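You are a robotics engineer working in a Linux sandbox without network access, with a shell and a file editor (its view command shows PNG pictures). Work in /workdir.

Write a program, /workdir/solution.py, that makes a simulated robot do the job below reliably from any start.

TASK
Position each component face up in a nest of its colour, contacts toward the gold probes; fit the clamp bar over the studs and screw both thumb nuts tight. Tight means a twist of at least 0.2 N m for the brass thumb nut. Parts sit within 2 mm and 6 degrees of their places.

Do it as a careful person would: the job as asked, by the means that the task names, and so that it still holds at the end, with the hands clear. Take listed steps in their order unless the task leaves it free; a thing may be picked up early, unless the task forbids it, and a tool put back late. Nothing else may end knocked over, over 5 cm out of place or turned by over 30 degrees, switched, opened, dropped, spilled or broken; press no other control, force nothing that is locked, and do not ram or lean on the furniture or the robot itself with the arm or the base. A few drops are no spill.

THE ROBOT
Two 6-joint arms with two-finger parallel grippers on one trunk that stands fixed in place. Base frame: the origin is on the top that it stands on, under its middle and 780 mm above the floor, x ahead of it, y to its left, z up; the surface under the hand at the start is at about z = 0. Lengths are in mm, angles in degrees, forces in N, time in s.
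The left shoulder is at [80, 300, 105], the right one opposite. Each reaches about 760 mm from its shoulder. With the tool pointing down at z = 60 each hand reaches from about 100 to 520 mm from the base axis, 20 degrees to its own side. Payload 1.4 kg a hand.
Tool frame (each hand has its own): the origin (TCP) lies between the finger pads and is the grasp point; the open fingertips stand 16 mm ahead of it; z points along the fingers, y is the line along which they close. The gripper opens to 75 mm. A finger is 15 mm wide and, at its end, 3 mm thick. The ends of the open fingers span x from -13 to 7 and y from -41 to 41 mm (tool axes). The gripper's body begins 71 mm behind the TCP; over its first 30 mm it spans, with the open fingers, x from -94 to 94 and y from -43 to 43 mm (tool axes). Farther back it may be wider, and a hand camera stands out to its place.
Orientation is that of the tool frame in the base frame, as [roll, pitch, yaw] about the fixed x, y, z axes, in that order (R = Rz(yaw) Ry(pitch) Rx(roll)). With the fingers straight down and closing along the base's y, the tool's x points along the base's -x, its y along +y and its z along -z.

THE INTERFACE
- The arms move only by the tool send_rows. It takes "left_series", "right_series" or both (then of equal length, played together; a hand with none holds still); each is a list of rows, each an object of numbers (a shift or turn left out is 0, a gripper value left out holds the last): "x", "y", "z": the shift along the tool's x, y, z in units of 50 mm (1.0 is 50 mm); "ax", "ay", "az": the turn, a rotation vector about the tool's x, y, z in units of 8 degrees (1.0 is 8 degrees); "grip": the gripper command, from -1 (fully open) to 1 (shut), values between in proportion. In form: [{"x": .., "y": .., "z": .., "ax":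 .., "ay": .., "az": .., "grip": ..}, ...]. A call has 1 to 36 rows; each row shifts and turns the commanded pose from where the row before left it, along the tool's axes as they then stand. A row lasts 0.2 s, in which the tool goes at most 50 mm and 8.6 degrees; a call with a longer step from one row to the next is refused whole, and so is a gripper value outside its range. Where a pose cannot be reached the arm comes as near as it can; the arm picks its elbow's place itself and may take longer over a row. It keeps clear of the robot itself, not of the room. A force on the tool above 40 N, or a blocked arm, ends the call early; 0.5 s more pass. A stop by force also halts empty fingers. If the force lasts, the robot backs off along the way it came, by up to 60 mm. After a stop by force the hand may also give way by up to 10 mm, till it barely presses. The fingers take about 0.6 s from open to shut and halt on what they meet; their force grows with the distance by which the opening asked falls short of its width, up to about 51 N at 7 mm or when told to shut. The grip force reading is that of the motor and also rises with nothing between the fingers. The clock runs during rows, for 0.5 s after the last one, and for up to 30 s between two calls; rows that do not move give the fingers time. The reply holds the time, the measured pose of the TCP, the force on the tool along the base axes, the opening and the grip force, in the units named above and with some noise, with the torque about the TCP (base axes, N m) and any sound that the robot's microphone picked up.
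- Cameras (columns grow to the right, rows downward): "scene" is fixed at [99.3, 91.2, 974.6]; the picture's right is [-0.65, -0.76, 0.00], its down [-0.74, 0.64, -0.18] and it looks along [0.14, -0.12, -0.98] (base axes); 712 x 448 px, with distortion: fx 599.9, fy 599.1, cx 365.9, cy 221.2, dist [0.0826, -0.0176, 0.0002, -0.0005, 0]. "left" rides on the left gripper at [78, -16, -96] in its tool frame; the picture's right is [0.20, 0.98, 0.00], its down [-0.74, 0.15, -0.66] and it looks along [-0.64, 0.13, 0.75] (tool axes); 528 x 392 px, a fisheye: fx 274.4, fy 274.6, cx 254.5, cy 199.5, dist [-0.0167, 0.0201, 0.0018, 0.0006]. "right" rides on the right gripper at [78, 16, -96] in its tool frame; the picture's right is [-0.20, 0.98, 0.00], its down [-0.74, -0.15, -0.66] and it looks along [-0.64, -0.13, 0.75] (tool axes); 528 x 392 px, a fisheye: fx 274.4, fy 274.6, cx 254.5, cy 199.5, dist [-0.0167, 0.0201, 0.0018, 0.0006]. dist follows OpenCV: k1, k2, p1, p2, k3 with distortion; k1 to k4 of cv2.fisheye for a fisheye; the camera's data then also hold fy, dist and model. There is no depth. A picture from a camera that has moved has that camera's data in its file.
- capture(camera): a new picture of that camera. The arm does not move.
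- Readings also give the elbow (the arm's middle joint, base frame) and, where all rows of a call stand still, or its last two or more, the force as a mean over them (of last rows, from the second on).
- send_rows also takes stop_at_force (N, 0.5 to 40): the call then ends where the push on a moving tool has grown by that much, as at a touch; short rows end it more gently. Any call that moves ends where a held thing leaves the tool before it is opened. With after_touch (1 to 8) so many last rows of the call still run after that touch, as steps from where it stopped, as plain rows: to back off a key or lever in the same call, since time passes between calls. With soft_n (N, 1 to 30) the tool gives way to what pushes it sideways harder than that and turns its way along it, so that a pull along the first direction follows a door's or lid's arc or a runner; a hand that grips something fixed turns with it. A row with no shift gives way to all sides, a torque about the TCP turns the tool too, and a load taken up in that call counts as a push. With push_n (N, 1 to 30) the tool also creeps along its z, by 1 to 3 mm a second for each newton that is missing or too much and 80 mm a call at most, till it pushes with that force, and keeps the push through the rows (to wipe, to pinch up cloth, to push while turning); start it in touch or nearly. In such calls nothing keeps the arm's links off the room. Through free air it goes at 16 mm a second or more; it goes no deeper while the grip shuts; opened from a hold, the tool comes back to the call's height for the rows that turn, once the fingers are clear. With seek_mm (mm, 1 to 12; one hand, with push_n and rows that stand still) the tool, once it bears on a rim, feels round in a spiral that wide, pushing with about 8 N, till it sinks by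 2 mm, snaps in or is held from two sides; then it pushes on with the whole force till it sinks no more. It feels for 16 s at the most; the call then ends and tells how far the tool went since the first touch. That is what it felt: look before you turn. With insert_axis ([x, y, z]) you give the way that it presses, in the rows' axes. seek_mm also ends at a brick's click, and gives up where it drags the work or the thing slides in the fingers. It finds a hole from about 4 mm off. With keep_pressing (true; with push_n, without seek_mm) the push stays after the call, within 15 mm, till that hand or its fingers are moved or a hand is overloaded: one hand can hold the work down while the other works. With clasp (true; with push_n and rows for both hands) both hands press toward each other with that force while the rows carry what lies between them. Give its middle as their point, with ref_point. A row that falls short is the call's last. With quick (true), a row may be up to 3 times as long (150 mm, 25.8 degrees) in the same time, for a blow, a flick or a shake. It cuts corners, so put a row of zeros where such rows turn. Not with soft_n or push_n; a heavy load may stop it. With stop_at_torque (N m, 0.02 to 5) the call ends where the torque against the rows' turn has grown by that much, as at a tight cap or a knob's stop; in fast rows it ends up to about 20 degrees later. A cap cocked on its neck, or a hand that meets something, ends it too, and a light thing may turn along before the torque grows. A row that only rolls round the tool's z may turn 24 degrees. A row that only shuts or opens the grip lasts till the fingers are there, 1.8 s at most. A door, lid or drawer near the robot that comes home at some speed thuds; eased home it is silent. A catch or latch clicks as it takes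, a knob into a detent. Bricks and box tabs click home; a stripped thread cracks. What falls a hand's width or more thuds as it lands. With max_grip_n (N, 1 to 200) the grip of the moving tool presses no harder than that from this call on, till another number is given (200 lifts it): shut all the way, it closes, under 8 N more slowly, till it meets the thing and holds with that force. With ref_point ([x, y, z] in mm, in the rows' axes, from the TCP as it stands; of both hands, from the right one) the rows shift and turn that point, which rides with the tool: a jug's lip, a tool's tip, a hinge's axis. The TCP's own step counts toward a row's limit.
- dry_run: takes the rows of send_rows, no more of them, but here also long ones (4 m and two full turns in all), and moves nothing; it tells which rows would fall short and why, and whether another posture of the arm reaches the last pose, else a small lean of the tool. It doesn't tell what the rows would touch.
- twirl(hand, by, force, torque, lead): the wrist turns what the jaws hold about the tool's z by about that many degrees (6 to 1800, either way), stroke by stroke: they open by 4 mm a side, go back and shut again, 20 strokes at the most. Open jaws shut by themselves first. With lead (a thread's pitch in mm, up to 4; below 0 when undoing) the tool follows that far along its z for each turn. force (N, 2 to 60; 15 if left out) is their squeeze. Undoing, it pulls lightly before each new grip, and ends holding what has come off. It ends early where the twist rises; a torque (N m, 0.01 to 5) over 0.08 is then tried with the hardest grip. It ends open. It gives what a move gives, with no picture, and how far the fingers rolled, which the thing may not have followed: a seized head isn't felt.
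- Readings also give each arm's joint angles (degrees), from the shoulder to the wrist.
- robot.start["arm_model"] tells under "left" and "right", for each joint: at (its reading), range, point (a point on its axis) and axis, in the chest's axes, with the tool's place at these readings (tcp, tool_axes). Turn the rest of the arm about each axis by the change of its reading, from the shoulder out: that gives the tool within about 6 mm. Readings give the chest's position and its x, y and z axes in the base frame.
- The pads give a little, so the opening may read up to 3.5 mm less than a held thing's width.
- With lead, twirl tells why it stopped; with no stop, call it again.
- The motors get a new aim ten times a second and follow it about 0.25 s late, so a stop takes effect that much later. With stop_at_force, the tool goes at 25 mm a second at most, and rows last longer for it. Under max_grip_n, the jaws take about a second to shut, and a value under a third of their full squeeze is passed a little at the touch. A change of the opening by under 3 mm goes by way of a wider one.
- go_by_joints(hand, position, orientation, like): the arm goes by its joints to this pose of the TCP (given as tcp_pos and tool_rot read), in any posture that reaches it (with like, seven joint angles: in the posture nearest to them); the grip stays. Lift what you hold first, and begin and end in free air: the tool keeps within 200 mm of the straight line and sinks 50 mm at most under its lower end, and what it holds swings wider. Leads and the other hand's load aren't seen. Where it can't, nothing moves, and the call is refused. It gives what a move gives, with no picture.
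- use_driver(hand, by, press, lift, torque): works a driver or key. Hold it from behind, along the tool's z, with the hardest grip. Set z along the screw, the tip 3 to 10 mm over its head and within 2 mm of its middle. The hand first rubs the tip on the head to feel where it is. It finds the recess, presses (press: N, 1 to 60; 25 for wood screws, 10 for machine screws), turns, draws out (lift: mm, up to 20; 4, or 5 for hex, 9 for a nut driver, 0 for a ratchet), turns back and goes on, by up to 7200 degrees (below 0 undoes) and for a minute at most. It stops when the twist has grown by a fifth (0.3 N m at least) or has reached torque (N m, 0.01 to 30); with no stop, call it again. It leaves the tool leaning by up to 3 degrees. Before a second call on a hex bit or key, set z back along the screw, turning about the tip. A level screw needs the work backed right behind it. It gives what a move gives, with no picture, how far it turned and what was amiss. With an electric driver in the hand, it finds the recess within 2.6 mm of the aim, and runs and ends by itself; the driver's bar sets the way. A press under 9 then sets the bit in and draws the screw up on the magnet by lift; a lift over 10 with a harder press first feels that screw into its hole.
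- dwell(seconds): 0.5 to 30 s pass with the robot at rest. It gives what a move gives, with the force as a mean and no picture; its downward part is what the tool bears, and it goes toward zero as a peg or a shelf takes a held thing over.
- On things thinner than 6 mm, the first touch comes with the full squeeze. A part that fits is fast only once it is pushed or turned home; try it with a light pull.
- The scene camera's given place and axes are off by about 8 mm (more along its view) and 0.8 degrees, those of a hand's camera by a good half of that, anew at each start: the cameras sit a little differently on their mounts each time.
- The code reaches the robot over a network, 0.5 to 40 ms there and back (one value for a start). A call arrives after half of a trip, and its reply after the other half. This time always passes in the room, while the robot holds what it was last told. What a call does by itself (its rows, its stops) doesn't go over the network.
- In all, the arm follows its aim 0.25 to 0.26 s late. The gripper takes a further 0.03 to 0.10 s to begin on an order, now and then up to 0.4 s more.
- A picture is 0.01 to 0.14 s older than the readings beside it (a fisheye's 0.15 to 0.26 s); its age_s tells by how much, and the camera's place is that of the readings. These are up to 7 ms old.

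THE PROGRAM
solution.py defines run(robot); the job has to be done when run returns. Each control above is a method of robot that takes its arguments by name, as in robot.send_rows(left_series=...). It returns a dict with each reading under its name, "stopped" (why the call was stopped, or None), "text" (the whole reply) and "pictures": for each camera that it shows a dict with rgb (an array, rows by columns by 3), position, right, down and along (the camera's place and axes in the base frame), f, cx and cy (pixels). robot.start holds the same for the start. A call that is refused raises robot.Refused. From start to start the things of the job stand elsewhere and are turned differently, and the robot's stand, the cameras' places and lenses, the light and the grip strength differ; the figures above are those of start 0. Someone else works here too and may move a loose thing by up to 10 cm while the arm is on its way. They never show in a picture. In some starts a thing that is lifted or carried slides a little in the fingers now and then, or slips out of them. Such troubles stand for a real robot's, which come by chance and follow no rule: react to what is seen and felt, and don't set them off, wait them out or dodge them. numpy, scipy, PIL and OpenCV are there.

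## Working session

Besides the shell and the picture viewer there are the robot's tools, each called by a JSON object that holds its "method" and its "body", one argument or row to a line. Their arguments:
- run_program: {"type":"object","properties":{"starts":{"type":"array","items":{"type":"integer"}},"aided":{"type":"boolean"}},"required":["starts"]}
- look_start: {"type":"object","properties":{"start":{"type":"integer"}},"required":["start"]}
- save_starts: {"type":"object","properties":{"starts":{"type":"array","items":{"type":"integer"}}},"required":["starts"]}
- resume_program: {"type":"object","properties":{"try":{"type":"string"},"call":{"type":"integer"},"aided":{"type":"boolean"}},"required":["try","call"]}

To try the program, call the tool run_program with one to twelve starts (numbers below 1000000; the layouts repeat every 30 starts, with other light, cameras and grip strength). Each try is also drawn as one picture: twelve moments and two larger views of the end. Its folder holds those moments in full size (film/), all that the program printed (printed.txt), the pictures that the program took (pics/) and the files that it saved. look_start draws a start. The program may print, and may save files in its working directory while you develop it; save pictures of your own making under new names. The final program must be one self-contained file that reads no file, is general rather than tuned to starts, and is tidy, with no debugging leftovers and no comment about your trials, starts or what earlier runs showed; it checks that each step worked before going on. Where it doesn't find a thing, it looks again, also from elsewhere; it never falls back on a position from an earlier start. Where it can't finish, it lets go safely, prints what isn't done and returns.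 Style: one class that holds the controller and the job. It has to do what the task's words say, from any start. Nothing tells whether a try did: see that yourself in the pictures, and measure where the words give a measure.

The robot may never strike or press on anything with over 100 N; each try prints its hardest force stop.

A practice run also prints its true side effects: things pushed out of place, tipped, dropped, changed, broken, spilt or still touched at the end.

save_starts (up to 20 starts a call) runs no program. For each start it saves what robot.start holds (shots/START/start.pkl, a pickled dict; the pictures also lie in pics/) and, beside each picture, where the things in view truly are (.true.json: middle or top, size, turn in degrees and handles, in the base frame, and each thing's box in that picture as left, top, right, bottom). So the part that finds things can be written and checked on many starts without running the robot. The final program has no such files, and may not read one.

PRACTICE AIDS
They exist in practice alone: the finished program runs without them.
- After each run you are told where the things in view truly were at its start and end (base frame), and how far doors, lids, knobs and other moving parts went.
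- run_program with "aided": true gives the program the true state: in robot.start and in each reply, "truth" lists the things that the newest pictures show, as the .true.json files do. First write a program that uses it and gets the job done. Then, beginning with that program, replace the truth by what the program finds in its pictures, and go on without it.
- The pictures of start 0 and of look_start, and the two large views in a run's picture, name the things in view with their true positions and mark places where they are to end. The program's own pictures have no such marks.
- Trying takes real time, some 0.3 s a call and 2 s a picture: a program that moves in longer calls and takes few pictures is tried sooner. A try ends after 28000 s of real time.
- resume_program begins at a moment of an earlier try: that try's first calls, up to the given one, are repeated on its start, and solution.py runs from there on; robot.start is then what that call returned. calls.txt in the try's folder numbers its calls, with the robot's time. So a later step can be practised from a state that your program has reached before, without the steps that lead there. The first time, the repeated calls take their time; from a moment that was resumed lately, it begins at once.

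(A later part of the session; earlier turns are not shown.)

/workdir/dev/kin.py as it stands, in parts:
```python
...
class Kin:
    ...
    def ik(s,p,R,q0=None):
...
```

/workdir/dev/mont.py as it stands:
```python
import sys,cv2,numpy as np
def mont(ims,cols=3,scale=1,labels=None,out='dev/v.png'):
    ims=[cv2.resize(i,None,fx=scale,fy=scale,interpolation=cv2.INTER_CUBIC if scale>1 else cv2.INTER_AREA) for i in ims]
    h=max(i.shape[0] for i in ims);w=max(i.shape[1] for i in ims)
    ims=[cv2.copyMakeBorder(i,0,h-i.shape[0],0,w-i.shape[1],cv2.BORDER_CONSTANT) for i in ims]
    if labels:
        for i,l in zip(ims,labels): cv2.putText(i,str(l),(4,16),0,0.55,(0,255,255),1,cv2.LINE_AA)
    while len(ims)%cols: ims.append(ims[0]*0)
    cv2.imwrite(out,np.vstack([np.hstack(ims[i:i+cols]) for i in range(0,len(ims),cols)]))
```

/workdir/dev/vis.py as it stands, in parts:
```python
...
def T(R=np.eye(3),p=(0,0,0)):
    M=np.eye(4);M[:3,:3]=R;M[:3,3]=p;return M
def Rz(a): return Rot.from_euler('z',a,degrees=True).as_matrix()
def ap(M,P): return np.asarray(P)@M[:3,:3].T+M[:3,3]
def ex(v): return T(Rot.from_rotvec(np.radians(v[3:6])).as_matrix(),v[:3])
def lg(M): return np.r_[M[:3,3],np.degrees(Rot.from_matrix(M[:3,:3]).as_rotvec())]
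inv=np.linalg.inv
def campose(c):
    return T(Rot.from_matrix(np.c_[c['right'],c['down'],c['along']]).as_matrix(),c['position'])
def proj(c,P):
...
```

{"method": "run_program", "body": {
  "starts": [5,2,16],
  "aided": true
}}

```text
start 5: the program ran to its end; ended at 142 s after 116 calls; force stops 0; side effects: none; picture: runs/004_start5/film.png
truly, at the start (base frame, mm): test fixture middle [278.0, 140.0, 28.0], turned 96.0 degrees; red component middle [274.0, 287.0, 7.0], turned 166.0 degrees; blue component middle [243.0, 405.0, 7.0], turned 142.0 degrees; yellow component middle [210.0, 346.0, 7.0], turned 73.0 degrees; blue component middle [390.0, 218.0, 3.0], turned -38.0 degrees; yellow component middle [238.0, 489.0, 3.0], turned -131.0 degrees; red component middle [380.0, 152.0, 3.0], turned -81.0 degrees; clamp bar middle [390.0, 348.0, 9.0], turned -90.0 degrees; brass thumb nut middle [335.0, 427.0, 13.0], turned 2.0 degrees; brass thumb nut middle [327.0, 314.0, 13.0], turned -90.0 degrees; air hose middle [439.0, -333.0, 82.0]; finished component middle [401.0, -307.0, 27.0], turned -90.0 degrees; finished component middle [401.0, -274.0, 27.0], turned -91.0 degrees; finished component middle [444.0, -306.0, 27.0], turned -91.0 degrees; finished component middle [358.0, -241.0, 27.0], turned -88.0 degrees; finished component middle [444.0, -240.0, 27.0], turned -88.0 degrees
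truly, at the end (base frame, mm): test fixture middle [278.0, 140.0, 28.0], turned 96.0 degrees; red component middle [274.0, 287.0, 7.0], turned 166.0 degrees; yellow component middle [210.0, 346.0, 7.0], turned 73.0 degrees; blue component middle [390.0, 218.0, 3.0], turned -38.0 degrees; yellow component middle [238.0, 489.0, 3.0], turned -131.0 degrees; red component middle [380.0, 152.0, 3.0], turned -81.0 degrees; clamp bar middle [390.0, 348.0, 9.0], turned -90.0 degrees; brass thumb nut middle [335.0, 427.0, 13.0], turned 2.0 degrees; brass thumb nut middle [327.0, 314.0, 13.0], turned -90.0 degrees; air hose middle [439.0, -333.0, 82.0]; finished component middle [401.0, -307.0, 27.0], turned -90.0 degrees; finished component middle [401.0, -274.0, 27.0], turned -91.0 degrees; finished component middle [444.0, -306.0, 27.0], turned -91.0 degrees; finished component middle [358.0, -241.0, 27.0], turned -88.0 degrees; finished component middle [444.0, -240.0, 27.0], turned -88.0 degrees; upper front blister tray middle [337.0, -241.0, 26.0], turned -90.0 degrees
.3 cmd [290.79 119.09 115.13] err [ 3.81 -2.49 -2.53] [ 0.19 -0.32  0.26] F [0.4, -0.5, 0.1] [-0.01, -0.05, 0.0] q [39.9, 8.6, 0.0, 97.3, 67.6, 88.5, -19.0] 26.0 0.1 None
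 t 117.3 cmd [226.64 151.72 112.28] err [ 2.96 -2.52 -1.18] [-0.16  0.02  0.17] F [0.9, -0.9, 0.8] [-0.03, 0.01, -0.03] q [50.9, -3.6, 0.0, 111.7, 69.6, 96.9, -22.0] 75.0 0.0 None
 t 119.5 cmd [292.16 116.29 127.82] err [ 0.74 -0.29 -0.42] [-0.23 -0.46  0.27] F [-0.4, 1.0, -1.8] [-0.02, -0.03, -0.01] q [47.5, 12.5, 0.0, 91.3, 76.7, 96.9, -38.6] 0.0 44.5 None
 t 121.4 cmd [225.85 115.81 118.03] err [ 1.05 -0.11 -0.63] [0.06 0.43 0.24] F [1.2, -0.6, 0.9] [0.02, 0.03, -0.01] q [59.5, -1.6, 0.0, 108.8, 69.8, 97.5, -40.6] 26.0 0.0 None
 t 123.5 cmd [292.94 175.75  89.38] err [ 1.56 -0.95  3.32] [ 0.34 -0.44  0.37] F [-0.1, -0.6, 0.7] [0.02, 0.01, 0.02] q [26.4, -8.6, 0.0, 119.2, 60.8, 72.6, -87.1] 74.8 0.1 None
 t 125.7 cmd [251.29 107.46  99.17] err [-0.09  0.84 -0.27] [ 0.02 -0.01  0.12] F [-0.5, 1.3, 0.2] [0.02, -0.02, 0.02] q [61.3, -1.9, 0.0, 115.2, 62.2, 102.7, -65.9] 0.0 44.4 None
 t 127.6 cmd [310.81  89.15  91.58] err [ 1.29 -0.55  0.42] [-0.03 -0.39  0.19] F [-0.9, 1.1, -1.6] [-0.02, -0.03, 0.0] q [50.5, 10.8, 0.0, 101.4, 66.8, 95.6, -90.5] 0.0 44.5 None
 t 129.8 cmd [315.06 180.62  91.57] err [ 0.94 -1.32  0.23] [0.64 0.09 0.24] F [0.8, -2.1, -0.7] [0.02, 0.01, 0.03] q [34.7, -8.5, 0.0, 121.3, 57.4, 91.1, -101.2] 74.8 0.1 None
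 t 131.8 cmd [297.73 170.9  116.5 ] err [ 0.67  0.1  -0.1 ] [ 0.18 -0.26 -0.13] F [-1.0, 0.4, 0.7] [-0.02, 0.01, -0.01] q [33.3, -2.8, 0.0, 108.3, 71.3, 83.0, -86.4] 26.4 0.0 None
 t 133.9 cmd [224.52 113.01 110.04] err [ 2.28 -1.11  0.56] [ 0.19  0.18 -0.26] F [0.7, -0.3, 0.6] [0.03, 0.02, -0.03] q [50.3, -13.3, 0.0, 119.2, 58.6, 80.9, -52.7] 26.4 0.0 None
 t 135.9 cmd [221.2   97.5  122.45] err [ 1.6  -0.5  -1.35] [-0.18  0.   -0.13] F [0.1, 0.7, -0.5] [-0.05, 0.01, -0.01] q [52.7, -5.8, 0.0, 110.1, 63.7, 83.9, -33.2] 0.0 40.9 None
 t 137.8 cmd [271.84 116.66 114.11] err [ 1.76 -0.86 -0.51] [ 0.01 -0.46 -0.28] F [-1.2, -0.1, 0.3] [0.01, -0.01, -0.03] q [41.5, 13.5, 0.0, 92.3, 77.4, 84.0, -28.5] 74.4 0.0 None
 t 139.8 cmd [281.35 143.12 106.6 ] err [ 1.75 -1.12 -0.8 ] [ 0.6   0.14 -0.18] F [0.6, -0.7, -0.1] [0.03, -0.01, 0.01] q [31.2, 8.4, 0.0, 99.9, 70.8, 77.8, -21.2] 74.4 0.1 None
 t 141.7 cmd [298.34 155.13  92.23] err [ 1.76 -2.03 -0.13] [-0.09 -0.01 -0.36] F [0.3, -1.5, -0.5] [0.03, 0.03, -0.03] q [27.8, 7.8, 0.0, 103.4, 64.4, 81.7, -8.1] 0.0 42.5 None

start 2: the program ran to its end; ended at 141 s after 116 calls; force stops 0; side effects: none; picture: runs/004_start2/film.png
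truly, at the start (base frame, mm): test fixture middle [235.0, 120.0, 28.0], turned -27.0 degrees; red component middle [211.0, 270.0, 7.0], turned 137.0 degrees; blue component middle [250.0, 414.0, 7.0], turned -125.0 degrees; yellow component middle [329.0, 255.0, 7.0], turned 97.0 degrees; blue component middle [331.0, 400.0, 7.0], turned -73.0 degrees; yellow component middle [398.0, 214.0, 3.0], turned -139.0 degrees; red component middle [270.0, 348.0, 7.0], turned 122.0 degrees; clamp bar middle [390.0, 348.0, 9.0], turned -90.0 degrees; brass thumb nut middle [227.0, 490.0, 9.0], turned 154.0 degrees; brass thumb nut middle [270.0, 240.0, 11.0], turned 179.0 degrees; air hose middle [439.0, -333.0, 82.0]; finished component middle [401.0, -307.0, 27.0], turned -90.0 degrees; finished component middle [401.0, -274.0, 27.0], turned -91.0 degrees; finished component middle [444.0, -306.0, 27.0], turned -91.0 degrees; finished component middle [358.0, -241.0, 27.0], turned -88.0 degrees; finished component middle [444.0, -240.0, 27.0], turned -88.0 degrees
truly, at the end (base frame, mm): test fixture middle [235.0, 120.0, 28.0], turned -27.0 degrees; red component middle [211.0, 270.0, 7.0], turned 137.0 degrees; blue component middle [250.0, 414.0, 7.0], turned -125.0 degrees; yellow component middle [329.0, 255.0, 7.0], turned 97.0 degrees; blue component middle [331.0, 400.0, 7.0], turned -73.0 degrees; yellow component middle [398.0, 214.0, 3.0], turned -139.0 degrees; red component middle [270.0, 348.0, 7.0], turned 122.0 degrees; clamp bar middle [390.0, 348.0, 9.0], turned -90.0 degrees; brass thumb nut middle [227.0, 490.0, 9.0], turned 154.0 degrees; brass thumb nut middle [270.0, 240.0, 11.0], turned 179.0 degrees; air hose middle [439.0, -333.0, 82.0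]; finished component middle [401.0, -307.0, 27.0], turned -90.0 degrees; finished component middle [401.0, -274.0, 27.0], turned -91.0 degrees; finished component middle [444.0, -306.0, 27.0], turned -91.0 degrees; finished component middle [358.0, -241.0, 27.0], turned -88.0 degrees; finished component middle [444.0, -240.0, 27.0], turned -88.0 degrees
e
 t 113.4 cmd [287.3   92.01 111.73] err [ 2.1  -1.01 -1.13] [ 0.34 -0.25  0.06] F [0.4, -1.1, -0.1] [0.03, -0.06, -0.01] q [43.8, 14.9, 0.0, 90.4, 72.3, 86.5, -24.7] 74.6 0.2 None
 t 115.5 cmd [211.04  67.17 119.18] err [ 2.56  1.93 -1.28] [ 0.28 -0.14  0.27] F [0.7, 1.4, 0.3] [0.01, -0.05, -0.01] q [56.6, 14.3, 0.0, 90.7, 79.9, 83.6, -26.0] 74.6 0.1 None
 t 117.3 cmd [189.54  39.23 112.44] err [ 2.06 -0.63 -0.74] [0.31 0.28 0.36] F [0.9, -1.3, 0.8] [-0.02, 0.01, -0.03] q [65.2, 11.7, 0.0, 94.2, 72.9, 85.7, -30.5] 0.0 38.5 None
 t 119.7 cmd [262.68 121.42  97.11] err [ 2.92 -2.22  1.09] [ 0.05 -0.46 -0.02] F [0.2, 0.5, 0.8] [0.02, -0.04, 0.02] q [41.6, 6.1, 0.0, 103.4, 72.5, 76.7, -67.8] 0.0 38.9 None
 t 121.6 cmd [276.78 146.74 101.73] err [ 1.92 -1.04  0.57] [ 0.39 -0.05 -0.24] F [-0.3, -0.5, 0.2] [0.0, 0.01, 0.0] q [32.6, -4.2, 0.0, 112.7, 68.1, 71.1, -91.2] 26.0 0.0 None
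 t 123.8 cmd [200.75 152.85 114.53] err [ 2.35 -2.35  0.37] [-0.11  0.32 -0.42] F [1.5, -0.8, 0.8] [0.0, 0.02, -0.02] q [62.6, -21.4, 0.0, 125.4, 67.7, 95.5, -75.0] 26.0 0.1 None
 t 125.9 cmd [238.23 130.99 116.2 ] err [ 0.67  0.21 -0.2 ] [-0.11 -0.44  0.01] F [-1.4, -0.8, 0.2] [-0.01, -0.03, 0.02] q [40.7, -14.8, 0.0, 119.1, 69.7, 72.3, -110.8] 0.0 40.0 None
 t 127.7 cmd [234.93 113.05  89.17] err [ 2.57 -0.05  1.03] [ 0.02 -0.52 -0.27] F [0.9, -0.3, 0.0] [0.02, 0.0, 0.03] q [42.9, -12.1, 0.0, 123.0, 61.6, 70.2, -103.7] 75.0 0.0 None
 t 129.8 cmd [190.66  55.78 119.1 ] err [-1.16  0.92 -1.2 ] [-0.3  -0.16 -0.3 ] F [0.0, 2.3, -0.6] [-0.04, 0.03, -0.02] q [72.3, -0.7, 0.0, 107.4, 66.9, 94.3, -57.3] 44.9 0.1 None
 t 132.0 cmd [185.21  78.99  90.11] err [ 1.89  0.91 -0.21] [-0.01 -0.19 -0.45] F [-0.3, 1.4, -0.8] [-0.04, 0.0, 0.0] q [65.8, 15.1, 0.0, 98.1, 80.2, 87.6, -48.1] 75.0 0.0 None
 t 134.2 cmd [179.19 151.64  93.58] err [ 2.71 -0.04 -0.88] [0.25 0.52 0.04] F [0.6, -1.1, 0.4] [-0.01, 0.02, 0.02] q [66.2, -6.9, 0.0, 120.6, 69.6, 100.6, -28.7] 75.0 0.1 None
 t 136.3 cmd [271.17 154.64  94.84] err [ 0.23 -0.54 -0.44] [ 0.12 -0.63 -0.06] F [-0.8, 1.4, -1.1] [0.0, -0.02, 0.01] q [45.5, 6.9, 0.0, 106.0, 69.9, 98.6, -33.2] 25.8 0.1 None
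 t 138.9 cmd [187.87  52.99  91.31] err [ 2.03  1.21 -1.41] [ 0.59  0.15 -0.1 ] F [1.5, -0.5, 0.7] [-0.02, -0.02, -0.04] q [56.5, 6.6, 0.0, 105.5, 63.0, 79.3, -5.0] 74.6 0.1 None
 t 141.4 cmd [285.13 152.19 111.32] err [ 0.37 -1.29 -0.02] [-0.01  0.24 -0.4 ] F [0.4, -1.6, 1.2] [0.01, 0.02, 0.02] q [35.7, -9.6, 0.0, 116.5, 52.9, 90.6, -11.3] 26.5 0.1 None

start 16: the program ran to its end; ended at 141 s after 116 calls; force stops 0; side effects: none; picture: runs/004_start16/film.png
truly, at the start (base frame, mm): test fixture middle [226.0, 46.0, 28.0], turned 158.0 degrees; red component middle [385.0, 57.0, 3.0], turned -28.0 degrees; blue component middle [462.0, 206.0, 3.0], turned -17.0 degrees; yellow component middle [332.0, 326.0, 7.0], turned 78.0 degrees; blue component middle [226.0, 205.0, 7.0], turned -49.0 degrees; yellow component middle [224.0, 331.0, 7.0], turned -164.0 degrees; red component middle [260.0, 273.0, 7.0], turned 66.0 degrees; clamp bar middle [390.0, 248.0, 9.0], turned -90.0 degrees; brass thumb nut middle [403.0, 112.0, 9.0], turned 164.0 degrees; brass thumb nut middle [327.0, 268.0, 13.0], turned -74.0 degrees; finished component middle [401.0, -308.0, 27.0], turned -89.0 degrees; finished component middle [401.0, -275.0, 27.0], turned -90.0 degrees; finished component middle [358.0, -275.0, 27.0], turned -89.0 degrees; finished component middle [444.0, -307.0, 27.0], turned -89.0 degrees; finished component middle [444.0, -274.0, 27.0], turned -90.0 degrees; finished component middle [358.0, -341.0, 27.0], turned -88.0 degrees
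truly, at the end (base frame, mm): test fixture middle [226.0, 46.0, 28.0], turned 158.0 degrees; red component middle [385.0, 57.0, 3.0], turned -28.0 degrees; blue component middle [462.0, 206.0, 3.0], turned -17.0 degrees; yellow component middle [332.0, 326.0, 7.0], turned 78.0 degrees; blue component middle [226.0, 205.0, 7.0], turned -49.0 degrees; yellow component middle [224.0, 331.0, 7.0], turned -164.0 degrees; red component middle [260.0, 273.0, 7.0], turned 66.0 degrees; clamp bar middle [390.0, 248.0, 9.0], turned -90.0 degrees; brass thumb nut middle [403.0, 112.0, 9.0], turned 164.0 degrees; brass thumb nut middle [327.0, 268.0, 13.0], turned -74.0 degrees; finished component middle [401.0, -308.0, 27.0], turned -89.0 degrees; finished component middle [401.0, -275.0, 27.0], turned -90.0 degrees; finished component middle [358.0, -275.0, 27.0], turned -89.0 degrees; finished component middle [444.0, -307.0, 27.0], turned -89.0 degrees; finished component middle [444.0, -274.0, 27.0], turned -90.0 degrees; finished component middle [358.0, -341.0, 27.0], turned -88.0 degrees
1 None
 t 114.5 cmd [242.73  13.99 100.08] err [-2.33  1.01 -0.38] [ 0.24 -0.19  0.16] F [-1.3, 0.7, -0.6] [0.02, 0.0, 0.05] q [59.1, 21.9, 0.0, 83.7, 72.5, 87.7, -20.5] 45.2 0.1 None
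 t 116.4 cmd [189.86  -3.14  99.31] err [ 1.24  0.24 -1.81] [-0.21 -0.    0.4 ] F [-0.1, 0.8, -1.4] [0.01, 0.02, 0.0] q [69.9, 23.1, 0.0, 83.3, 75.0, 90.4, -23.3] 75.0 0.0 None
 t 118.4 cmd [220.24  35.68  89.58] err [ 0.86 -0.88 -4.18] [ 0.64 -0.07  0.14] F [0.0, -2.0, -0.1] [0.03, -0.01, 0.08] q [61.7, 10.1, 0.0, 101.6, 62.4, 84.8, -45.1] 26.0 0.1 None
 t 120.4 cmd [187.65 -20.75  89.54] err [ 4.05 -0.35 -0.64] [ 0.31 -0.22  0.4 ] F [1.2, 0.2, 1.0] [0.0, 0.01, 0.03] q [67.3, 8.8, 0.0, 102.7, 53.6, 77.3, -52.2] 75.0 0.0 None
 t 122.2 cmd [227.89 -18.59  92.21] err [ 1.71  0.09 -1.61] [0.31 0.   0.13] F [0.0, -1.7, 0.1] [0.02, -0.01, 0.02] q [61.8, 8.8, 0.0, 103.0, 53.2, 75.4, -72.4] 45.0 0.0 None
 t 124.6 cmd [180.93  77.4  104.8 ] err [ 3.47 -1.3   0.5 ] [-0.11  0.08  0.51] F [0.3, -1.7, 0.8] [-0.02, -0.01, -0.02] q [66.9, -10.3, 0.0, 118.0, 63.5, 84.2, -80.8] 0.0 30.4 None
 t 126.6 cmd [192.27  92.91 115.37] err [ 0.83  0.79 -0.37] [-0.   -0.31 -0.09] F [-0.8, 0.7, -1.2] [-0.01, -0.01, 0.04] q [57.9, -3.1, 0.0, 108.7, 79.9, 76.7, -104.4] 75.0 0.1 None
 t 128.6 cmd [244.38  48.79 109.05] err [ 1.22 -3.69  1.75] [-0.44  0.01 -0.43] F [0.0, -0.3, 1.2] [0.0, 0.0, -0.01] q [55.4, -1.2, 0.0, 108.9, 62.9, 78.2, -101.8] 26.5 0.0 None
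 t 130.6 cmd [204.88  54.76  90.4 ] err [ 1.42 -1.46 -1.  ] [-0.45  0.2  -0.18] F [0.2, 1.7, -1.1] [0.0, 0.01, -0.02] q [64.7, 3.0, 0.0, 108.8, 65.2, 84.6, -75.6] 45.5 0.0 None
 t 132.6 cmd [244.1   28.79 129.36] err [ 1.8  -0.69 -0.36] [-0.02 -0.34 -0.37] F [-1.3, 0.5, 0.1] [0.0, 0.0, -0.03] q [55.9, 19.5, 0.0, 80.0, 83.7, 76.9, -67.5] 75.0 0.1 None
 t 134.6 cmd [277.59 -30.02 114.86] err [ 3.11 -0.38 -0.16] [-0.25 -0.09 -0.12] F [-0.3, 1.5, -0.1] [0.0, 0.04, -0.05] q [62.0, 30.2, 0.0, 68.6, 75.9, 92.9, -45.2] 75.0 0.1 None
 t 136.6 cmd [231.73 -17.43  91.6 ] err [ 2.97 -0.87 -0.3 ] [ 0.3  -0.04 -0.38] F [0.1, 0.1, 0.8] [0.01, -0.04, -0.02] q [61.7, 30.4, 0.0, 73.4, 77.1, 83.9, -28.7] 0.0 35.3 None
 t 138.6 cmd [288.55   5.7   95.09] err [ 0.85  0.8  -1.09] [ 0.11  0.22 -0.71] F [-0.6, 1.3, 0.0] [0.01, -0.01, -0.02] q [58.3, 29.9, 0.0, 74.5, 73.6, 100.2, -16.0] 0.0 35.5 None
 t 140.6 cmd [268.52  30.9   90.99] err [ 2.88 -2.1  -1.79] [-0.01 -0.51 -0.51] F [0.4, -0.9, 0.7] [0.02, -0.03, -0.03] q [50.6, 30.2, 0.0, 75.3, 78.7, 85.2, -7.1] 74.2 0.0 None
```

```bash
cd /workdir && cut -c1-600 runs/004_start5/printed.txt | head -2; cut -c1-110 runs/004_start5/printed.txt | sed -n '19,72p'
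```

```text
{'stopped': None, 'text': 'left hand would fall short: row 2 (row 2: joint 4 at its end (1 is at the shoulder); short by 265.0 mm and 0.0 degrees; no clear posture reaches the last pose from here)', 'left hand would fall short': 'row 2 (row 2: joint 4 at its end (1 is at the shoulder); short by 265.0 mm and 0.0 degrees; no clear posture reaches the last pose from here)', 'truth': [{'name': 'test fixture', 'centre': [278.0, 140.0, 28.0], 'size': [184.0, 104.0, 57.0], 'yaw': 96.0, 'tilt': 0, 'foot_top_z': [0.0, 57.0]}, {'name': 'red component', 'centre': [274.0, 287.0, 7.0], 'size': [24.0, 26.0,
J t 0.8 cmd [188.  628.3 116.6] err [0.1 0.  0. ] [-0.   0.1 -0. ] F [-0.2, -0.4, 0.0] [0.01, -0.02, 0.02] q [-62.0, 21.3, 0.0, 81.2, 76.9, 90.7, -61.9] 75.0 0.0 None
right_elbow: [195.0, -298.8, 343.0]
chest position: [-0.1, -0.0, 105.0]
chest axes: [[1.0, 0.0, 0.0], [0.0, 1.0, 0.0], [0.0, 0.0, 1.0]]
 t 4.3 cmd [300. 300. 120.] err [ 0.  -1.8 -0.2] [-0.5  0.  -0.1] F [-0.8, 0.9, -1.2] [-0.05, 0.0, -0.03] q [0
 t 6.4 cmd [278. 140. 110.] err [-1.5  0.1  0. ] [-0.4  0.6  0. ] F [-1.4, 1.9, -0.2] [0.0, 0.0, -0.02] q [31.
servo [ 0.52 -0.41  1.59]
    [-0.18 -0.71  0.79] [-0.52  0.41 -1.59]
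    [-0.08  0.19 -0.91] [-0.33  1.13 -2.38]
    [-0.48 -0.11 -0.81] [-0.25  0.94 -1.46]
    [-0.08 -0.21 -0.61] [ 0.23  1.06 -0.65]
    [ 0.12  0.09 -0.51] [ 0.31  1.27 -0.04]
    [ 0.02 -0.31  0.29] [0.2  1.19 0.47]
servo [ 0.01 -1.69 -2.89]
    [-0.29 -0.09 -0.09] [-0.01  1.69  2.89]
    [-0.29 -0.39 -0.29] [0.28 1.78 2.98]
    [-0.29 -0.39 -0.29] [0.57 2.16 3.27]
    [ 0.51 -0.29  0.91] [0.86 2.55 3.56]
    [ 0.71 -0.59  0.91] [0.35 2.84 2.65]
    [0.01 0.01 1.01] [-0.35  3.43  1.74]
servo [ 0.08 -4.    0.4 ]
    [-0.32  1.   -0.5 ] [-0.08  4.   -0.4 ]
    [-0.52  0.7  -0.5 ] [0.24 3.   0.11]
    [-0.52  0.7  -0.5 ] [0.76 2.3  0.61]
    [ 0.78 -0.8   1.2 ] [1.28 1.59 1.11]
    [ 1.18 -0.8   1.  ] [ 0.5   2.39 -0.08]
    [-0.22  0.8  -1.3 ] [-0.69  3.19 -1.08]
servo [-2.21  0.22  0.18]
    [ 1.19 -1.18  0.58] [ 2.21 -0.22 -0.18]
    [ 0.69 -1.48  0.58] [ 1.03  0.96 -0.76]
    [-0.41  0.22 -1.92] [ 0.34  2.44 -1.34]
    [-0.71  0.42 -1.62] [0.76 2.22 0.58]
    [ 1.19 -0.78  1.38] [1.47 1.8  2.21]
    [ 1.49 -0.58  1.28] [0.29 2.58 0.83]
dither [ 1.2  -2.69 -0.75]
 t 32.1 cmd [278.9  140.49 106.05] err [-0.1  -1.99 -0.05] [-0.4  0.4  0.1] F [-0.4, -0.4, 0.1] [-0.06, 0.03, 
dither [ 0.56 -1.12 -0.79]
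 t 36.9 cmd [269.24 141.92 104.59] err [ 0.26 -2.22 -0.09] [-0.4  0.4  0. ] F [-0.1, 0.1, 0.8] [-0.04, 0.05, -
dither [-1.32 -1.99 -0.08]
 t 41.7 cmd [282.52 143.19 103.68] err [-0.42 -2.09 -0.88] [-0.3  0.5  0. ] F [0.4, -0.1, 0.0] [-0.02, 0.02, -
dither [-0.21  0.01 -0.45]
 t 46.5 cmd [275.91 130.99 102.05] err [ 0.29 -2.29 -0.75] [-0.4  0.5  0.1] F [0.3, -0.5, -0.9] [-0.01, 0.02, 
dither [-0.08 -2.55 -0.84]
 t 51.4 cmd [272.08 139.65  91.74] err [ 0.92 -2.85 -0.44] [-0.4  0.4  0.1] F [-0.4, -0.2, 0.5] [-0.03, 0.07, 
dither [ 0.69 -0.74  0.2 ]
 t 56.2 cmd [276.11 130.74 107.8 ] err [ 0.79 -2.14 -0.  ] [-0.3  0.4  0.1] F [-1.0, 0.8, 0.1] [0.01, 0.03, -0
dwell t 59.7 cmd [276.11 130.74 107.8 ] err [ 0.79 -2.14 -0.  ] [-0.3  0.4  0.1] F [-0.4, -0.3, 0.4] [-0.02, 0
dwell t 70.2 cmd [276.11 130.74 107.8 ] err [ 0.89 -2.14 -0.  ] [-0.3  0.4  0.1] F [-0.2, 0.9, 0.0] [0.0, 0.02
 t 71.8 cmd [276.11 130.74 107.8 ] err [ 0.89 -2.14 -0.  ] [-0.3  0.4  0.1] F [-0.5, 0.8, 0.0] [0.0, 0.01, -0.
 t 73.5 cmd [276.11 130.74 107.8 ] err [ 1.59 -1.24 -0.1 ] [-0.1  0.2  0.1] F [0.5, -0.9, 0.2] [0.0, -0.01, 0.
 t 75.2 cmd [276.11 130.74 107.8 ] err [ 1.89 -0.74 -0.1 ] [-0.1  0.2  0.2] F [-1.6, 0.1, 0.0] [0.02, 0.0, 0.0
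 t 77.0 cmd [276.11 130.74 107.8 ] err [ 1.79 -0.84 -0.1 ] [-0.1  0.2  0.1] F [-1.0, -0.1, 0.4] [0.01, 0.0, 0.
 t 78.7 cmd [276.11 130.74 107.8 ] err [ 1.89 -0.84 -0.1 ] [-0.1  0.2  0.1] F [-0.5, 0.3, -0.2] [0.03, 0.03, 0
 t 81.2 cmd [305.06  71.49  93.04] err [ 2.94  0.81 -0.74] [0.54 0.09 0.43] F [0.5, -0.4, 0.6] [0.02, 0.03, 0.
 t 83.6 cmd [286.03 189.16 100.3 ] err [ 2.57 -3.16 -2.2 ] [-0.35 -0.03 -0.32] F [-0.1, -0.9, 0.2] [-0.03, -0.
```

```bash
cd /workdir/dev && cat > fixfit.py <<'EOF'
from vis import *
GEO=dict(h0=16.3,pitch=42.4,a=15.6,y0=6.06,y1=39.2,h1=23.8,h2=26.5,px=92.,py=52.,bias=0.,pbias=0.)
def colour_masks(rgb):
    h=cv2.cvtColor(cv2.GaussianBlur(rgb,(0,0),.8).astype(np.float32)/255,cv2.COLOR_RGB2HSV)
    H,S,V=h[...,0],h[...,1],h[...,2]
    return dict(red=((H<14)|(H>340))&(S>.45)&(V>.15),yellow=(H>40)&(H<65)&(S>.55)&(V>.25),blue=(H>205)&(H<240)&(S>.45)&(V>.15))
CH=dict(red=[1,-.5,-.5],yellow=[.5,.5,-1],blue=[-.7,-.3,1])
def boxes(g):
    B=[]
    for i in (-1,0,1):
        for s in (-1,1):
            B.append(([i*g['pitch']-g['a'],min(s*g['y0'],s*g['y1']),g['h0']],[i*g['pitch']+g['a'],max(s*g['y0'],s*g['y1']),g['h1']]))
            B.append(([i*g['pitch']-9,-10,25],[i*g['pitch']+9,10,29]))
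    B.append(([-60,-4,g['h0']],[60,4,27]))
    for s in (-1,1):
        B.append(([s*77-9,-9,g['h0']],[s*77+9,9,31]));B.append(([s*77-5,-5,g['h0']],[s*77+5,5,58]))
    return np.array(B,float)
def hidden(P,eye,B):
    d=(eye-P)[:,None];a=(B[None,:,0]-P[:,None])/d;b=(B[None,:,1]-P[:,None])/d
    lo=np.minimum(a,b).max(-1);hi=np.maximum(a,b).min(-1)
    return ((hi>lo)&(hi>.004)).any(1)
def samples(g):
    "P, outward normal, kind, nest"
    S=[]
    for s in (-1,1):
        for t in np.linspace(-88,88,30): S.append(([t,s*g['py'],g['h0']],[0,s,0],0,-1))
        for t in np.linspace(-48,48,18): S.append(([s*g['px'],t,g['h0']],[s,0,0],0,-1))
        for t in np.linspace(-88,88,30): S.append(([t,s*g['py'],0],[0,s,0],4,-1))
        for t in np.linspace(-48,48,18): S.append(([s*g['px'],t,0],[s,0,0],4,-1))
    n=0
    for i in (-1,0,1):
        for s in (-1,1):
            c=np.array([i*g['pitch'],s*(g['y0']+g['y1'])/2,0]);b=(g['y1']-g['y0'])/2
            for u in (-1,1):
                for k,z,ts in ((1,g['h1'],np.linspace(-6,6,7)),(2,g['h2'],[-13.5,-12,12,13.5]),(3,g['h0'],np.linspace(-9,9,7))):
                    for t in ts:
                        S.append((c+[u*g['a'],t,z],[u,0,0],k,n));S.append((c+[t,u*b,z],[0,u,0],k,n))
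            n+=1
    return [np.array(x,dtype=t) for x,t in zip(zip(*S),(float,float,int,int))]
def centres(g): return np.array([[i*g['pitch'],s*(g['y0']+g['y1'])/2,g['h1']] for i in (-1,0,1) for s in (-1,1)])
def coarse(c,M):
    bl=[]
    for k,m in colour_masks(c['rgb']).items():
        n,l,st,ce=cv2.connectedComponentsWithStats(cv2.morphologyEx(m.astype(np.uint8),cv2.MORPH_OPEN,np.ones((5,5))))
        bl+=[(k,ce[i],st[i,4]) for i in range(1,n) if st[i,4]>100]
    C=centres(GEO)
    for it in range(3):
        uv=proj(c,ap(M,C));mt=[min(bl,key=lambda b:np.linalg.norm(b[1]-u)) for u in uv]
        ar=np.array([cv2.contourArea(proj(c,ap(M,p+np.array([[-15,-16,0],[15,-16,0],[15,16,0],[-15,16,0]]))).astype(np.float32)) for p in C])
        w=np.array([1. if m[2]>.8*a else .1 for m,a in zip(mt,ar)])
        r=least_squares(lambda x:np.r_[(w[:,None]*(proj(c,ap(M@ex(x),C))-[m[1] for m in mt])).ravel(),x/[10,10,10,2,2,3]],np.zeros(6),loss='soft_l1')
        M=M@ex(r.x)
    return M,[m[0] for m in mt]
def normals(c,M,P,N):
    D=np.cross(N,[0,0,1.]);uv=proj(c,ap(M,P));t=proj(c,ap(M,P+.2*D))-uv;t/=np.linalg.norm(t,axis=1,keepdims=True)
    n=np.c_[-t[:,1],t[:,0]];n*=np.sign(((proj(c,ap(M,P+.2*N))-uv)*n).sum(1))[:,None]
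    return uv,n,t
def measure(c,M,g,cols,rng):
    P,N,K,I=samples(g);eye=inv(M)[:3,3]
    uv,n,t=normals(c,M,P,N)
    hh=np.array([g['h0'],g['h1']-g['h0'],g['h2']-g['h0'],-(g['h1']-g['h0']),-g['h0']])[K]
    side=((proj(c,ap(M,P-hh[:,None]*[0,0,1]))-uv)*n).sum(1)*np.sign(hh)
    ok=np.where(K>=3,side>5,(side<0)|(side>4))&~hidden(P+N*.05,eye,boxes(g))&(uv>6).all(1)&(uv<np.array(c['rgb'].shape[1::-1])-7).all(1)
    s=np.arange(-rng-2,rng+2.01,.5)
    img=cv2.GaussianBlur(c['rgb'].astype(np.float32),(0,0),.7)
    pr=0
    for o in (-1,0,1):
        q=(uv[:,None]+s[None,:,None]*n[:,None]+o*t[:,None]).astype(np.float32)
        pr=pr+cv2.remap(img,q[...,0],q[...,1],cv2.INTER_CUBIC)/3
    gr=pr[:,4:]-pr[:,:-4];s=s[2:-2]
    ch=np.array([CH[k] for k in cols])[I]
    sc=np.where((I>=0)[:,None],-(gr*ch[:,None]).sum(-1),np.linalg.norm(gr,axis=-1)/1.7)
    j=np.argmax((sc*np.exp(-.5*(s/rng)**2))[:,1:-1]*((sc[:,1:-1]>=sc[:,2:])&(sc[:,1:-1]>=sc[:,:-2])),1)+1;a=np.arange(len(j))
    y0,y1,y2=sc[a,j-1],sc[a,j],sc[a,j+1]
    off=s[j]+.25*(y0-y2)/np.minimum(y0-2*y1+y2,-1e-6)
    ok&=(y1>6)&(y1>=y0)&(y1>=y2)&(np.abs(off)<=rng)
    idx=np.where(ok)[0]
    return idx,(uv+off[:,None]*n)[idx],n[idx]
def resid(c,M,g,m,S=None):
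    idx,q,n=m;P,N,K,I=S or samples(g)
    return ((proj(c,ap(M,P[idx]))-q)*n).sum(1)+np.where(I[idx]>=0,g['bias'],g['pbias'])
def fit(c,M,g,cols,steps=(6,4,2.5,2)):
    S=samples(g)
    for rng in steps:
        m=measure(c,M,g,cols,rng)
        r=least_squares(lambda x:resid(c,M@ex(x),g,m,S),np.zeros(6),loss='cauchy',f_scale=rng/6)
        M=M@ex(r.x)
    return M,m,r.fun
if __name__=='__main__':
    V=[]
    for st in (5,2,16):
        d=pickle.load(open(f'../runs/004_start{st}/log.pkl','rb'))
        t=[t for t in d['start']['truth'] if t['name']=='test fixture'][0];F=T(Rz(t['yaw']),t['centre'][:2]+[0])
        cols=None
        for e in d['log']:
            c=e['pic'];M,cc=coarse(c,inv(campose(c))@F);cols=cols or cc
            M,m,r=fit(c,M,GEO,cols)
            e.update(M=M,m=m,cols=cols,F=F,st=st,arm=d['start']['arm_model']['left']);V.append(e)
            if len(V)%4==0: print(st,lg(inv(F)@campose(c)@M),len(r),(np.abs(r)<.6).mean().round(2),np.median(np.abs(r)).round(2))
    pickle.dump(V,open('views.pkl','wb'))
EOF
python3 fixfit.py
```

```text
5 [-10.58  -0.55   7.23   0.42   1.66   1.26] 221 0.88 0.18
5 [-12.11   1.8    6.6    0.55   1.99   0.93] 281 0.87 0.24
5 [-0.97 -8.87  6.2  -0.13  0.62  1.44] 192 0.9 0.15
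5 [-10.85  -2.1    6.26   0.35   2.07   0.81] 353 0.76 0.32
5 [-30.69 -40.88 -22.66 -77.88  21.27   8.62] 57 0.49 0.66
5 [-5.35 11.38  4.95  1.42  1.44  1.14] 225 0.97 0.19
5 [ 2.38 10.25  5.38  1.21  1.02  1.13] 211 0.82 0.23
5 [-5.18 11.96  4.29  2.29  1.93  0.57] 178 0.87 0.16
2 [ 0.65 -4.8  -1.31  0.09  1.87 -1.74] 205 0.92 0.22
2 [ 0.99 -4.71 -0.94 -0.1   1.82 -1.62] 187 0.89 0.2
2 [ 1.76 -2.69 -0.29 -0.32  1.28 -1.57] 188 0.93 0.17
2 [ 3.82 -0.82 -3.04 -0.32  1.91 -1.8 ] 182 0.92 0.26
2 [  4.03 -16.49   8.02 -34.33  77.08  28.3 ] 36 0.75 0.17
2 [ 46.85 -10.66 -57.97   2.87  71.48 -16.54] 41 0.93 0.1
2 [-7.21  2.85 -1.01  0.35  0.84 -1.79] 238 0.8 0.24
2 [-3.15  3.68 -4.24  0.65  0.23 -1.85] 257 0.84 0.23
2 [-8.42  2.27 -1.48  0.71  1.99 -1.79] 185 0.85 0.2
16 [ 4.23  7.86  1.4   4.04 -1.4   0.93] 211 0.96 0.19
16 [-0.74 10.98  2.94  3.44 -1.02  0.27] 223 0.82 0.22
16 [ 7.69 11.93  0.84  4.04 -1.67  0.9 ] 181 0.92 0.16
16 [ 7.22  9.86  2.11  4.02 -1.38  0.87] 205 0.95 0.18
16 [ 0.7   9.66  2.25  3.5  -0.9   0.74] 220 0.95 0.15
16 [ 2.92 11.99 -2.46  2.88 -1.38  0.81] 206 0.88 0.15
16 [ 4.14 16.72  0.63  2.61 -0.87  0.11] 216 0.82 0.22
16 [ 6.48 16.35 -1.2   2.9  -0.91  0.58] 252 0.84 0.18
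16 [ 1.37  9.91 -1.65  2.72 -1.    1.09] 179 0.94 0.13
```

```bash
cd /workdir/dev && cat > ba.py <<'EOF'
from fixfit import *
V=pickle.load(open('views.pkl','rb'))
V=[e for e in V if len(e['m'][0])>140 and np.abs(lg(inv(e['F'])@campose(e['pic'])@e['M'])[3:]).max()<7]
print(len(V))
keys=['h0','pitch','a','y0','y1','h1','h2','bias','pbias']
def ba(V,g,lens,free_lens,its=5):
    for it in range(its):
        nk=len(keys)+(5 if free_lens else 0)
        H=np.zeros((nk,nk));b=np.zeros(nk);tot=[]
        gs=[{**g,k:g[k]+.01} for k in keys];Ss=[samples(x) for x in gs];S=samples(g)
        def cam(c,l): return {**c,'f':c['f']+l[0],'fy':c['fy']+l[0]+l[1],'cx':c['cx']+l[2],'cy':c['cy']+l[3],'dist':c['dist']+np.array([l[4]/100,0,0,0])}
        for e in V:
            c=cam(e['pic'],lens)
            e['M'],e['m'],r=fit(c,e['M'],g,e['cols'],(2,))
            Jp=np.array([(resid(c,e['M']@ex(.01*d),g,e['m'],S)-r)/.01 for d in np.eye(6)]).T
            Js=[(resid(c,e['M'],x,e['m'],s)-r)/.01 for x,s in zip(gs,Ss)]
            if free_lens: Js+=[(resid(cam(e['pic'],lens+.01*d),e['M'],g,e['m'],S)-r)/.01 for d in np.eye(5)]
            Js=np.array(Js).T;w=1/np.sqrt(1+(r/.33)**2)
            Jp*=w[:,None];Js*=w[:,None]
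            Js-=Jp@np.linalg.lstsq(Jp,Js,rcond=None)[0]
            H+=Js.T@Js;b+=Js.T@(r*w);tot+=list(r)
        d=-np.linalg.solve(H,b)*1.3
        g={**g,**{k:g[k]+d[i] for i,k in enumerate(keys)}}
        if free_lens: lens=lens+d[-5:]
    print({k:round(float(v),2) for k,v in g.items()},lens,np.median(np.abs(tot)).round(3))
    return g,lens
for st in (5,2,16):
    W=[e for e in V if e['st']==st]
    g,l=ba(W,GEO,np.zeros(5),False)
    ba(W,g,np.zeros(5),True)
EOF
time python3 ba.py
```

```text
91
{'h0': 14.9, 'pitch': 42.0, 'a': 15.35, 'y0': 5.73, 'y1': 38.77, 'h1': 22.87, 'h2': 26.33, 'px': 92.0, 'py': 52.0, 'bias': 0.28, 'pbias': 0.06} [0. 0. 0. 0. 0.] 0.118
{'h0': 15.05, 'pitch': 41.97, 'a': 15.31, 'y0': 5.75, 'y1': 38.73, 'h1': 22.97, 'h2': 26.43, 'px': 92.0, 'py': 52.0, 'bias': 0.31, 'pbias': 0.03} [-1.68 -0.54  1.13 -1.97 -0.07] 0.117
{'h0': 16.34, 'pitch': 42.05, 'a': 15.38, 'y0': 5.83, 'y1': 38.84, 'h1': 23.9, 'h2': 27.29, 'px': 92.0, 'py': 52.0, 'bias': 0.22, 'pbias': -0.16} [0. 0. 0. 0. 0.] 0.14
{'h0': 14.48, 'pitch': 42.33, 'a': 15.65, 'y0': 6.15, 'y1': 39.39, 'h1': 21.98, 'h2': 24.54, 'px': 92.0, 'py': 52.0, 'bias': -0.01, 'pbias': 0.15} [-5.17 -1.    2.49 -9.56 -0.21] 0.241
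{'h0': 15.56, 'pitch': 42.08, 'a': 15.49, 'y0': 5.78, 'y1': 39.05, 'h1': 23.3, 'h2': 26.7, 'px': 92.0, 'py': 52.0, 'bias': 0.02, 'pbias': -0.13} [0. 0. 0. 0. 0.] 0.122
{'h0': 15.39, 'pitch': 41.72, 'a': 15.31, 'y0': 5.97, 'y1': 38.41, 'h1': 23.86, 'h2': 26.27, 'px': 92.0, 'py': 52.0, 'bias': 0.13, 'pbias': -0.35} [-1.4   0.23  0.38 -5.47 -0.24] 0.201
real	0m13.058s
user	0m12.184s
sys	0m1.072s
```

```bash
cd /workdir/dev && cat > kcal.py <<'EOF'
from fixfit import *
from kin import Kin
V=pickle.load(open('views.pkl','rb'))
V=[e for e in V if len(e['m'][0])>140 and np.abs(lg(inv(e['F'])@campose(e['pic'])@e['M'])[3:]).max()<7]
g=dict(h0=16,pitch=42.,a=15.4,y0=5.8,y1=38.8,h1=23.9,h2=27.3,px=92.,py=52.,bias=0.2,pbias=0.)
for e in V:
    e['M'],e['m'],r=fit(e['pic'],e['M'],g,e['cols'],(3,2,2))
    e['q']=np.array(e['r']['left_joint angles']);e['C']=campose(e['pic'])
    e['Tr']=T(Rot.from_euler('xyz',e['r']['left_tool_rot'],degrees=True).as_matrix(),e['r']['left_tcp_pos'])
pickle.dump(V,open('views2.pkl','wb'))
X=np.array([lg(inv(e['Tr'])@e['C']) for e in V]);print(X.mean(0),X.std(0))
X0=ex(X.mean(0))
def frames(K,q):
    R=np.eye(3);t=np.zeros(3);out=[]
    for i in (0,1,3,4,5,6):
        a=K.ax[i]/np.linalg.norm(K.ax[i]);out.append((R@K.pt[i]+t,R@a))
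        Ri=Rot.from_rotvec(a*np.radians(q[i]-K.at[i])).as_matrix()
        t=t+R@(K.pt[i]-Ri@K.pt[i]);R=R@Ri
    return out
for st in (5,2,16):
    W=[e for e in V if e['st']==st]
    K=Kin(W[0]['arm'],np.array([0,0,105.]))
    for i,e in enumerate(W):
        e['fr']=frames(K,e['q']);Tt=e['C']@inv(X0);e['Tt']=Tt
        com=[(e['fr'][1][0]+e['fr'][2][0])/2,(e['fr'][2][0]+e['fr'][3][0])/2,e['fr'][4][0],ap(Tt,[10,0,-100])];ms=[1.3,1.,.8,.8]
        e['tau']=np.array([sum(m*9.81e-3*np.cross(c-p,[0,0,-1])@a for k,(c,m) in enumerate(zip(com,ms)) if k>=min(j-1,3)) for j,(p,a) in enumerate(e['fr'])])
        qc,_=K.ik(*e['cmd'],e['q']);e['dir']=np.sign(e['q']-W[i-1]['q'])[[0,1,3,4,5,6]]*(e['tag']=='c')
    def pred(x,e):
        D=np.eye(4)
        dq=x[:6]+x[15:21]*e['tau']+x[21:27]*e['dir']+x[27:33]*(e['q']-[30,10,0,100,70,90,0])[[0,1,3,4,5,6]]/100
        for (p,a),d in zip(e['fr'],dq):
            R=Rot.from_rotvec(a*np.radians(d)).as_matrix();D=D@T(R,p-R@p)
        return inv(D@e['Tt']@ex(x[6:12])@X0)@e['F']@ex([x[12],x[13],x[33],x[34],x[35],x[14]])
    def res(x):
        return np.array([lg(X0@e['M']@inv(pred(x,e))@inv(X0)) for e in W])
    for name,sg in (('offs',[0,0,0,0]),('flex',[.5,0,0,0]),('flex+dir',[.5,.5,0,0]),('flex+gain',[.5,0,2,0]),('flex+base',[.5,0,0,3]),('all',[.5,.5,2,3])):
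        s=np.r_[[3]*6,[5]*3,[.5]*3,.5,.5,.4,[sg[0]]*6,[sg[1]]*6,[sg[2]]*6,[sg[3]]*3]+1e-4
        r=least_squares(lambda x:np.r_[(res(x*s)/[.3,.3,.3,.15,.15,.1]).ravel(),x],np.zeros(36),loss='soft_l1',max_nfev=12)
        x=r.x*s;print(st,name,1.48*np.median(np.abs(res(x)),0))
        if name in('flex','all'): print('    dq',x[:6],'X',x[6:12],'F',x[12:15],x[33:],'\n    flex',x[15:21],'dir',x[21:27],'gain',x[27:33])
EOF
time python3 kcal.py
```

```text
[ 78.22 -16.11 -96.55 -34.36 -27.95  74.71] [0.36 0.32 0.18 0.05 0.05 0.04]
5 offs [0.54 0.53 0.36 0.21 0.2  0.14]
5 flex [0.5  0.52 0.36 0.22 0.23 0.13]
    dq [ 0.58 -0.2  -0.29 -0.45  1.25 -1.03] X [ 2.69  6.42  5.02 -0.52  0.45  0.02] F [ 1.36  0.85 -0.37] [0. 0. 0.] 
    flex [-0.    0.01  0.19  0.25  0.29  0.08] dir [-0.  0. -0. -0.  0. -0.] gain [-0.  0. -0. -0.  0.  0.]
5 flex+dir [0.42 0.6  0.45 0.2  0.24 0.18]
5 flex+gain [0.52 0.5  0.29 0.24 0.22 0.13]
5 flex+base [0.71 0.55 0.22 0.22 0.19 0.13]
5 all [0.35 0.47 0.25 0.2  0.15 0.12]
    dq [-0.01  0.99  0.08 -0.42  0.63 -1.28] X [ 1.88  6.09  2.27 -0.37  0.25 -0.01] F [ 0.04  0.02 -0.04] [0.33 0.83 0.29] 
    flex [-0.   -0.03  0.05  0.   -0.09 -0.01] dir [-0.11 -0.07 -0.06 -0.05  0.03 -0.03] gain [-0.49 -0.26  0.02 -0.09  0.06  0.07]
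2 offs [0.53 0.34 0.32 0.12 0.1  0.15]
2 flex [0.36 0.36 0.39 0.1  0.11 0.15]
    dq [ 0.32 -0.81  2.15 -1.83  0.1   1.96] X [-1.    7.51 -3.42 -0.12 -0.13 -0.08] F [ 3.71 -0.14 -0.08] [ 0. -0.  0.] 
    flex [-0.    0.04 -0.22  0.78  0.69  0.14] dir [-0. -0.  0. -0. -0.  0.] gain [-0.  0. -0.  0. -0.  0.]
2 flex+dir [0.29 0.33 0.28 0.13 0.1  0.08]
2 flex+gain [0.37 0.42 0.39 0.11 0.11 0.13]
2 flex+base [0.46 0.35 0.46 0.13 0.18 0.15]
2 all [0.31 0.34 0.38 0.09 0.11 0.09]
    dq [ 0.28 -0.44  1.41 -0.47 -0.14  1.93] X [-1.46  7.58 -3.22 -0.14 -0.41 -0.1 ] F [ 0.58 -0.14 -0.12] [1.17 0.08 0.99] 
    flex [-0.    0.1  -0.26  0.47  0.27  0.12] dir [-0.09 -0.01 -0.01 -0.04 -0.12  0.03] gain [ 0.37 -0.31  0.09 -0.78 -0.91 -0.02]
16 offs [0.64 0.46 0.91 0.18 0.17 0.14]
16 flex [0.81 0.5  0.44 0.21 0.17 0.15]
    dq [ 0.47  1.6  -2.14  0.45  3.46 -0.14] X [ 3.31 -3.57 -3.99  0.01 -0.38  0.04] F [ 0.53 -0.31  0.15] [ 0.  0. -0.] 
    flex [-0.   -0.06  0.31  0.2   0.35 -0.04] dir [-0. -0.  0.  0.  0.  0.] gain [-0. -0.  0. -0.  0.  0.]
16 flex+dir [0.29 0.2  0.2  0.12 0.13 0.07]
16 flex+gain [0.25 0.32 0.3  0.14 0.14 0.1 ]
16 flex+base [0.25 0.35 0.29 0.1  0.1  0.13]
16 all [0.24 0.2  0.2  0.15 0.11 0.12]
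    dq [ 0.23  0.93 -1.38  0.47  2.91  0.01] X [ 3.4  -3.2  -5.83 -0.   -0.28  0.01] F [ 0.59 -0.15  0.8 ] [4.53 0.71 0.03] 
    flex [-0.   -0.05  0.19  0.34  0.52 -0.38] dir [-0.12 -0.04 -0.02 -0.04 -0.   -0.04] gain [-0.97  0.24  0.44  0.51  0.3   0.05]
real	0m33.871s
user	0m33.696s
sys	0m0.364s
```

```bash
cd /workdir/dev && cat > v1.py <<'EOF'
from vis import *
from mont import *
V=pickle.load(open('views2.pkl','rb'))
for st in (5,2,16):
    X=np.array([lg(inv(e['Tr'])@e['C']) for e in V if e['st']==st]);print(X.mean(0),X.std(0))
W=[e for e in V if e['st']==16 and e['tag']=='w']
ims=[(255*(e['pic']['rgb'][130:392,20:440,::-1]/255)**.55).astype(np.uint8) for e in W]
mont([ims[i] for i in (0,1,3,4)],2,1.8,out='v.png')
EOF
python3 v1.py
```

```text
[ 78.16 -16.03 -96.57 -34.36 -27.96  74.72] [0.37 0.23 0.2  0.04 0.03 0.03]
[ 78.05 -16.09 -96.53 -34.37 -27.99  74.74] [0.3  0.35 0.17 0.05 0.05 0.03]
[ 78.43 -16.22 -96.54 -34.36 -27.91  74.68] [0.29 0.32 0.16 0.05 0.04 0.04]
```

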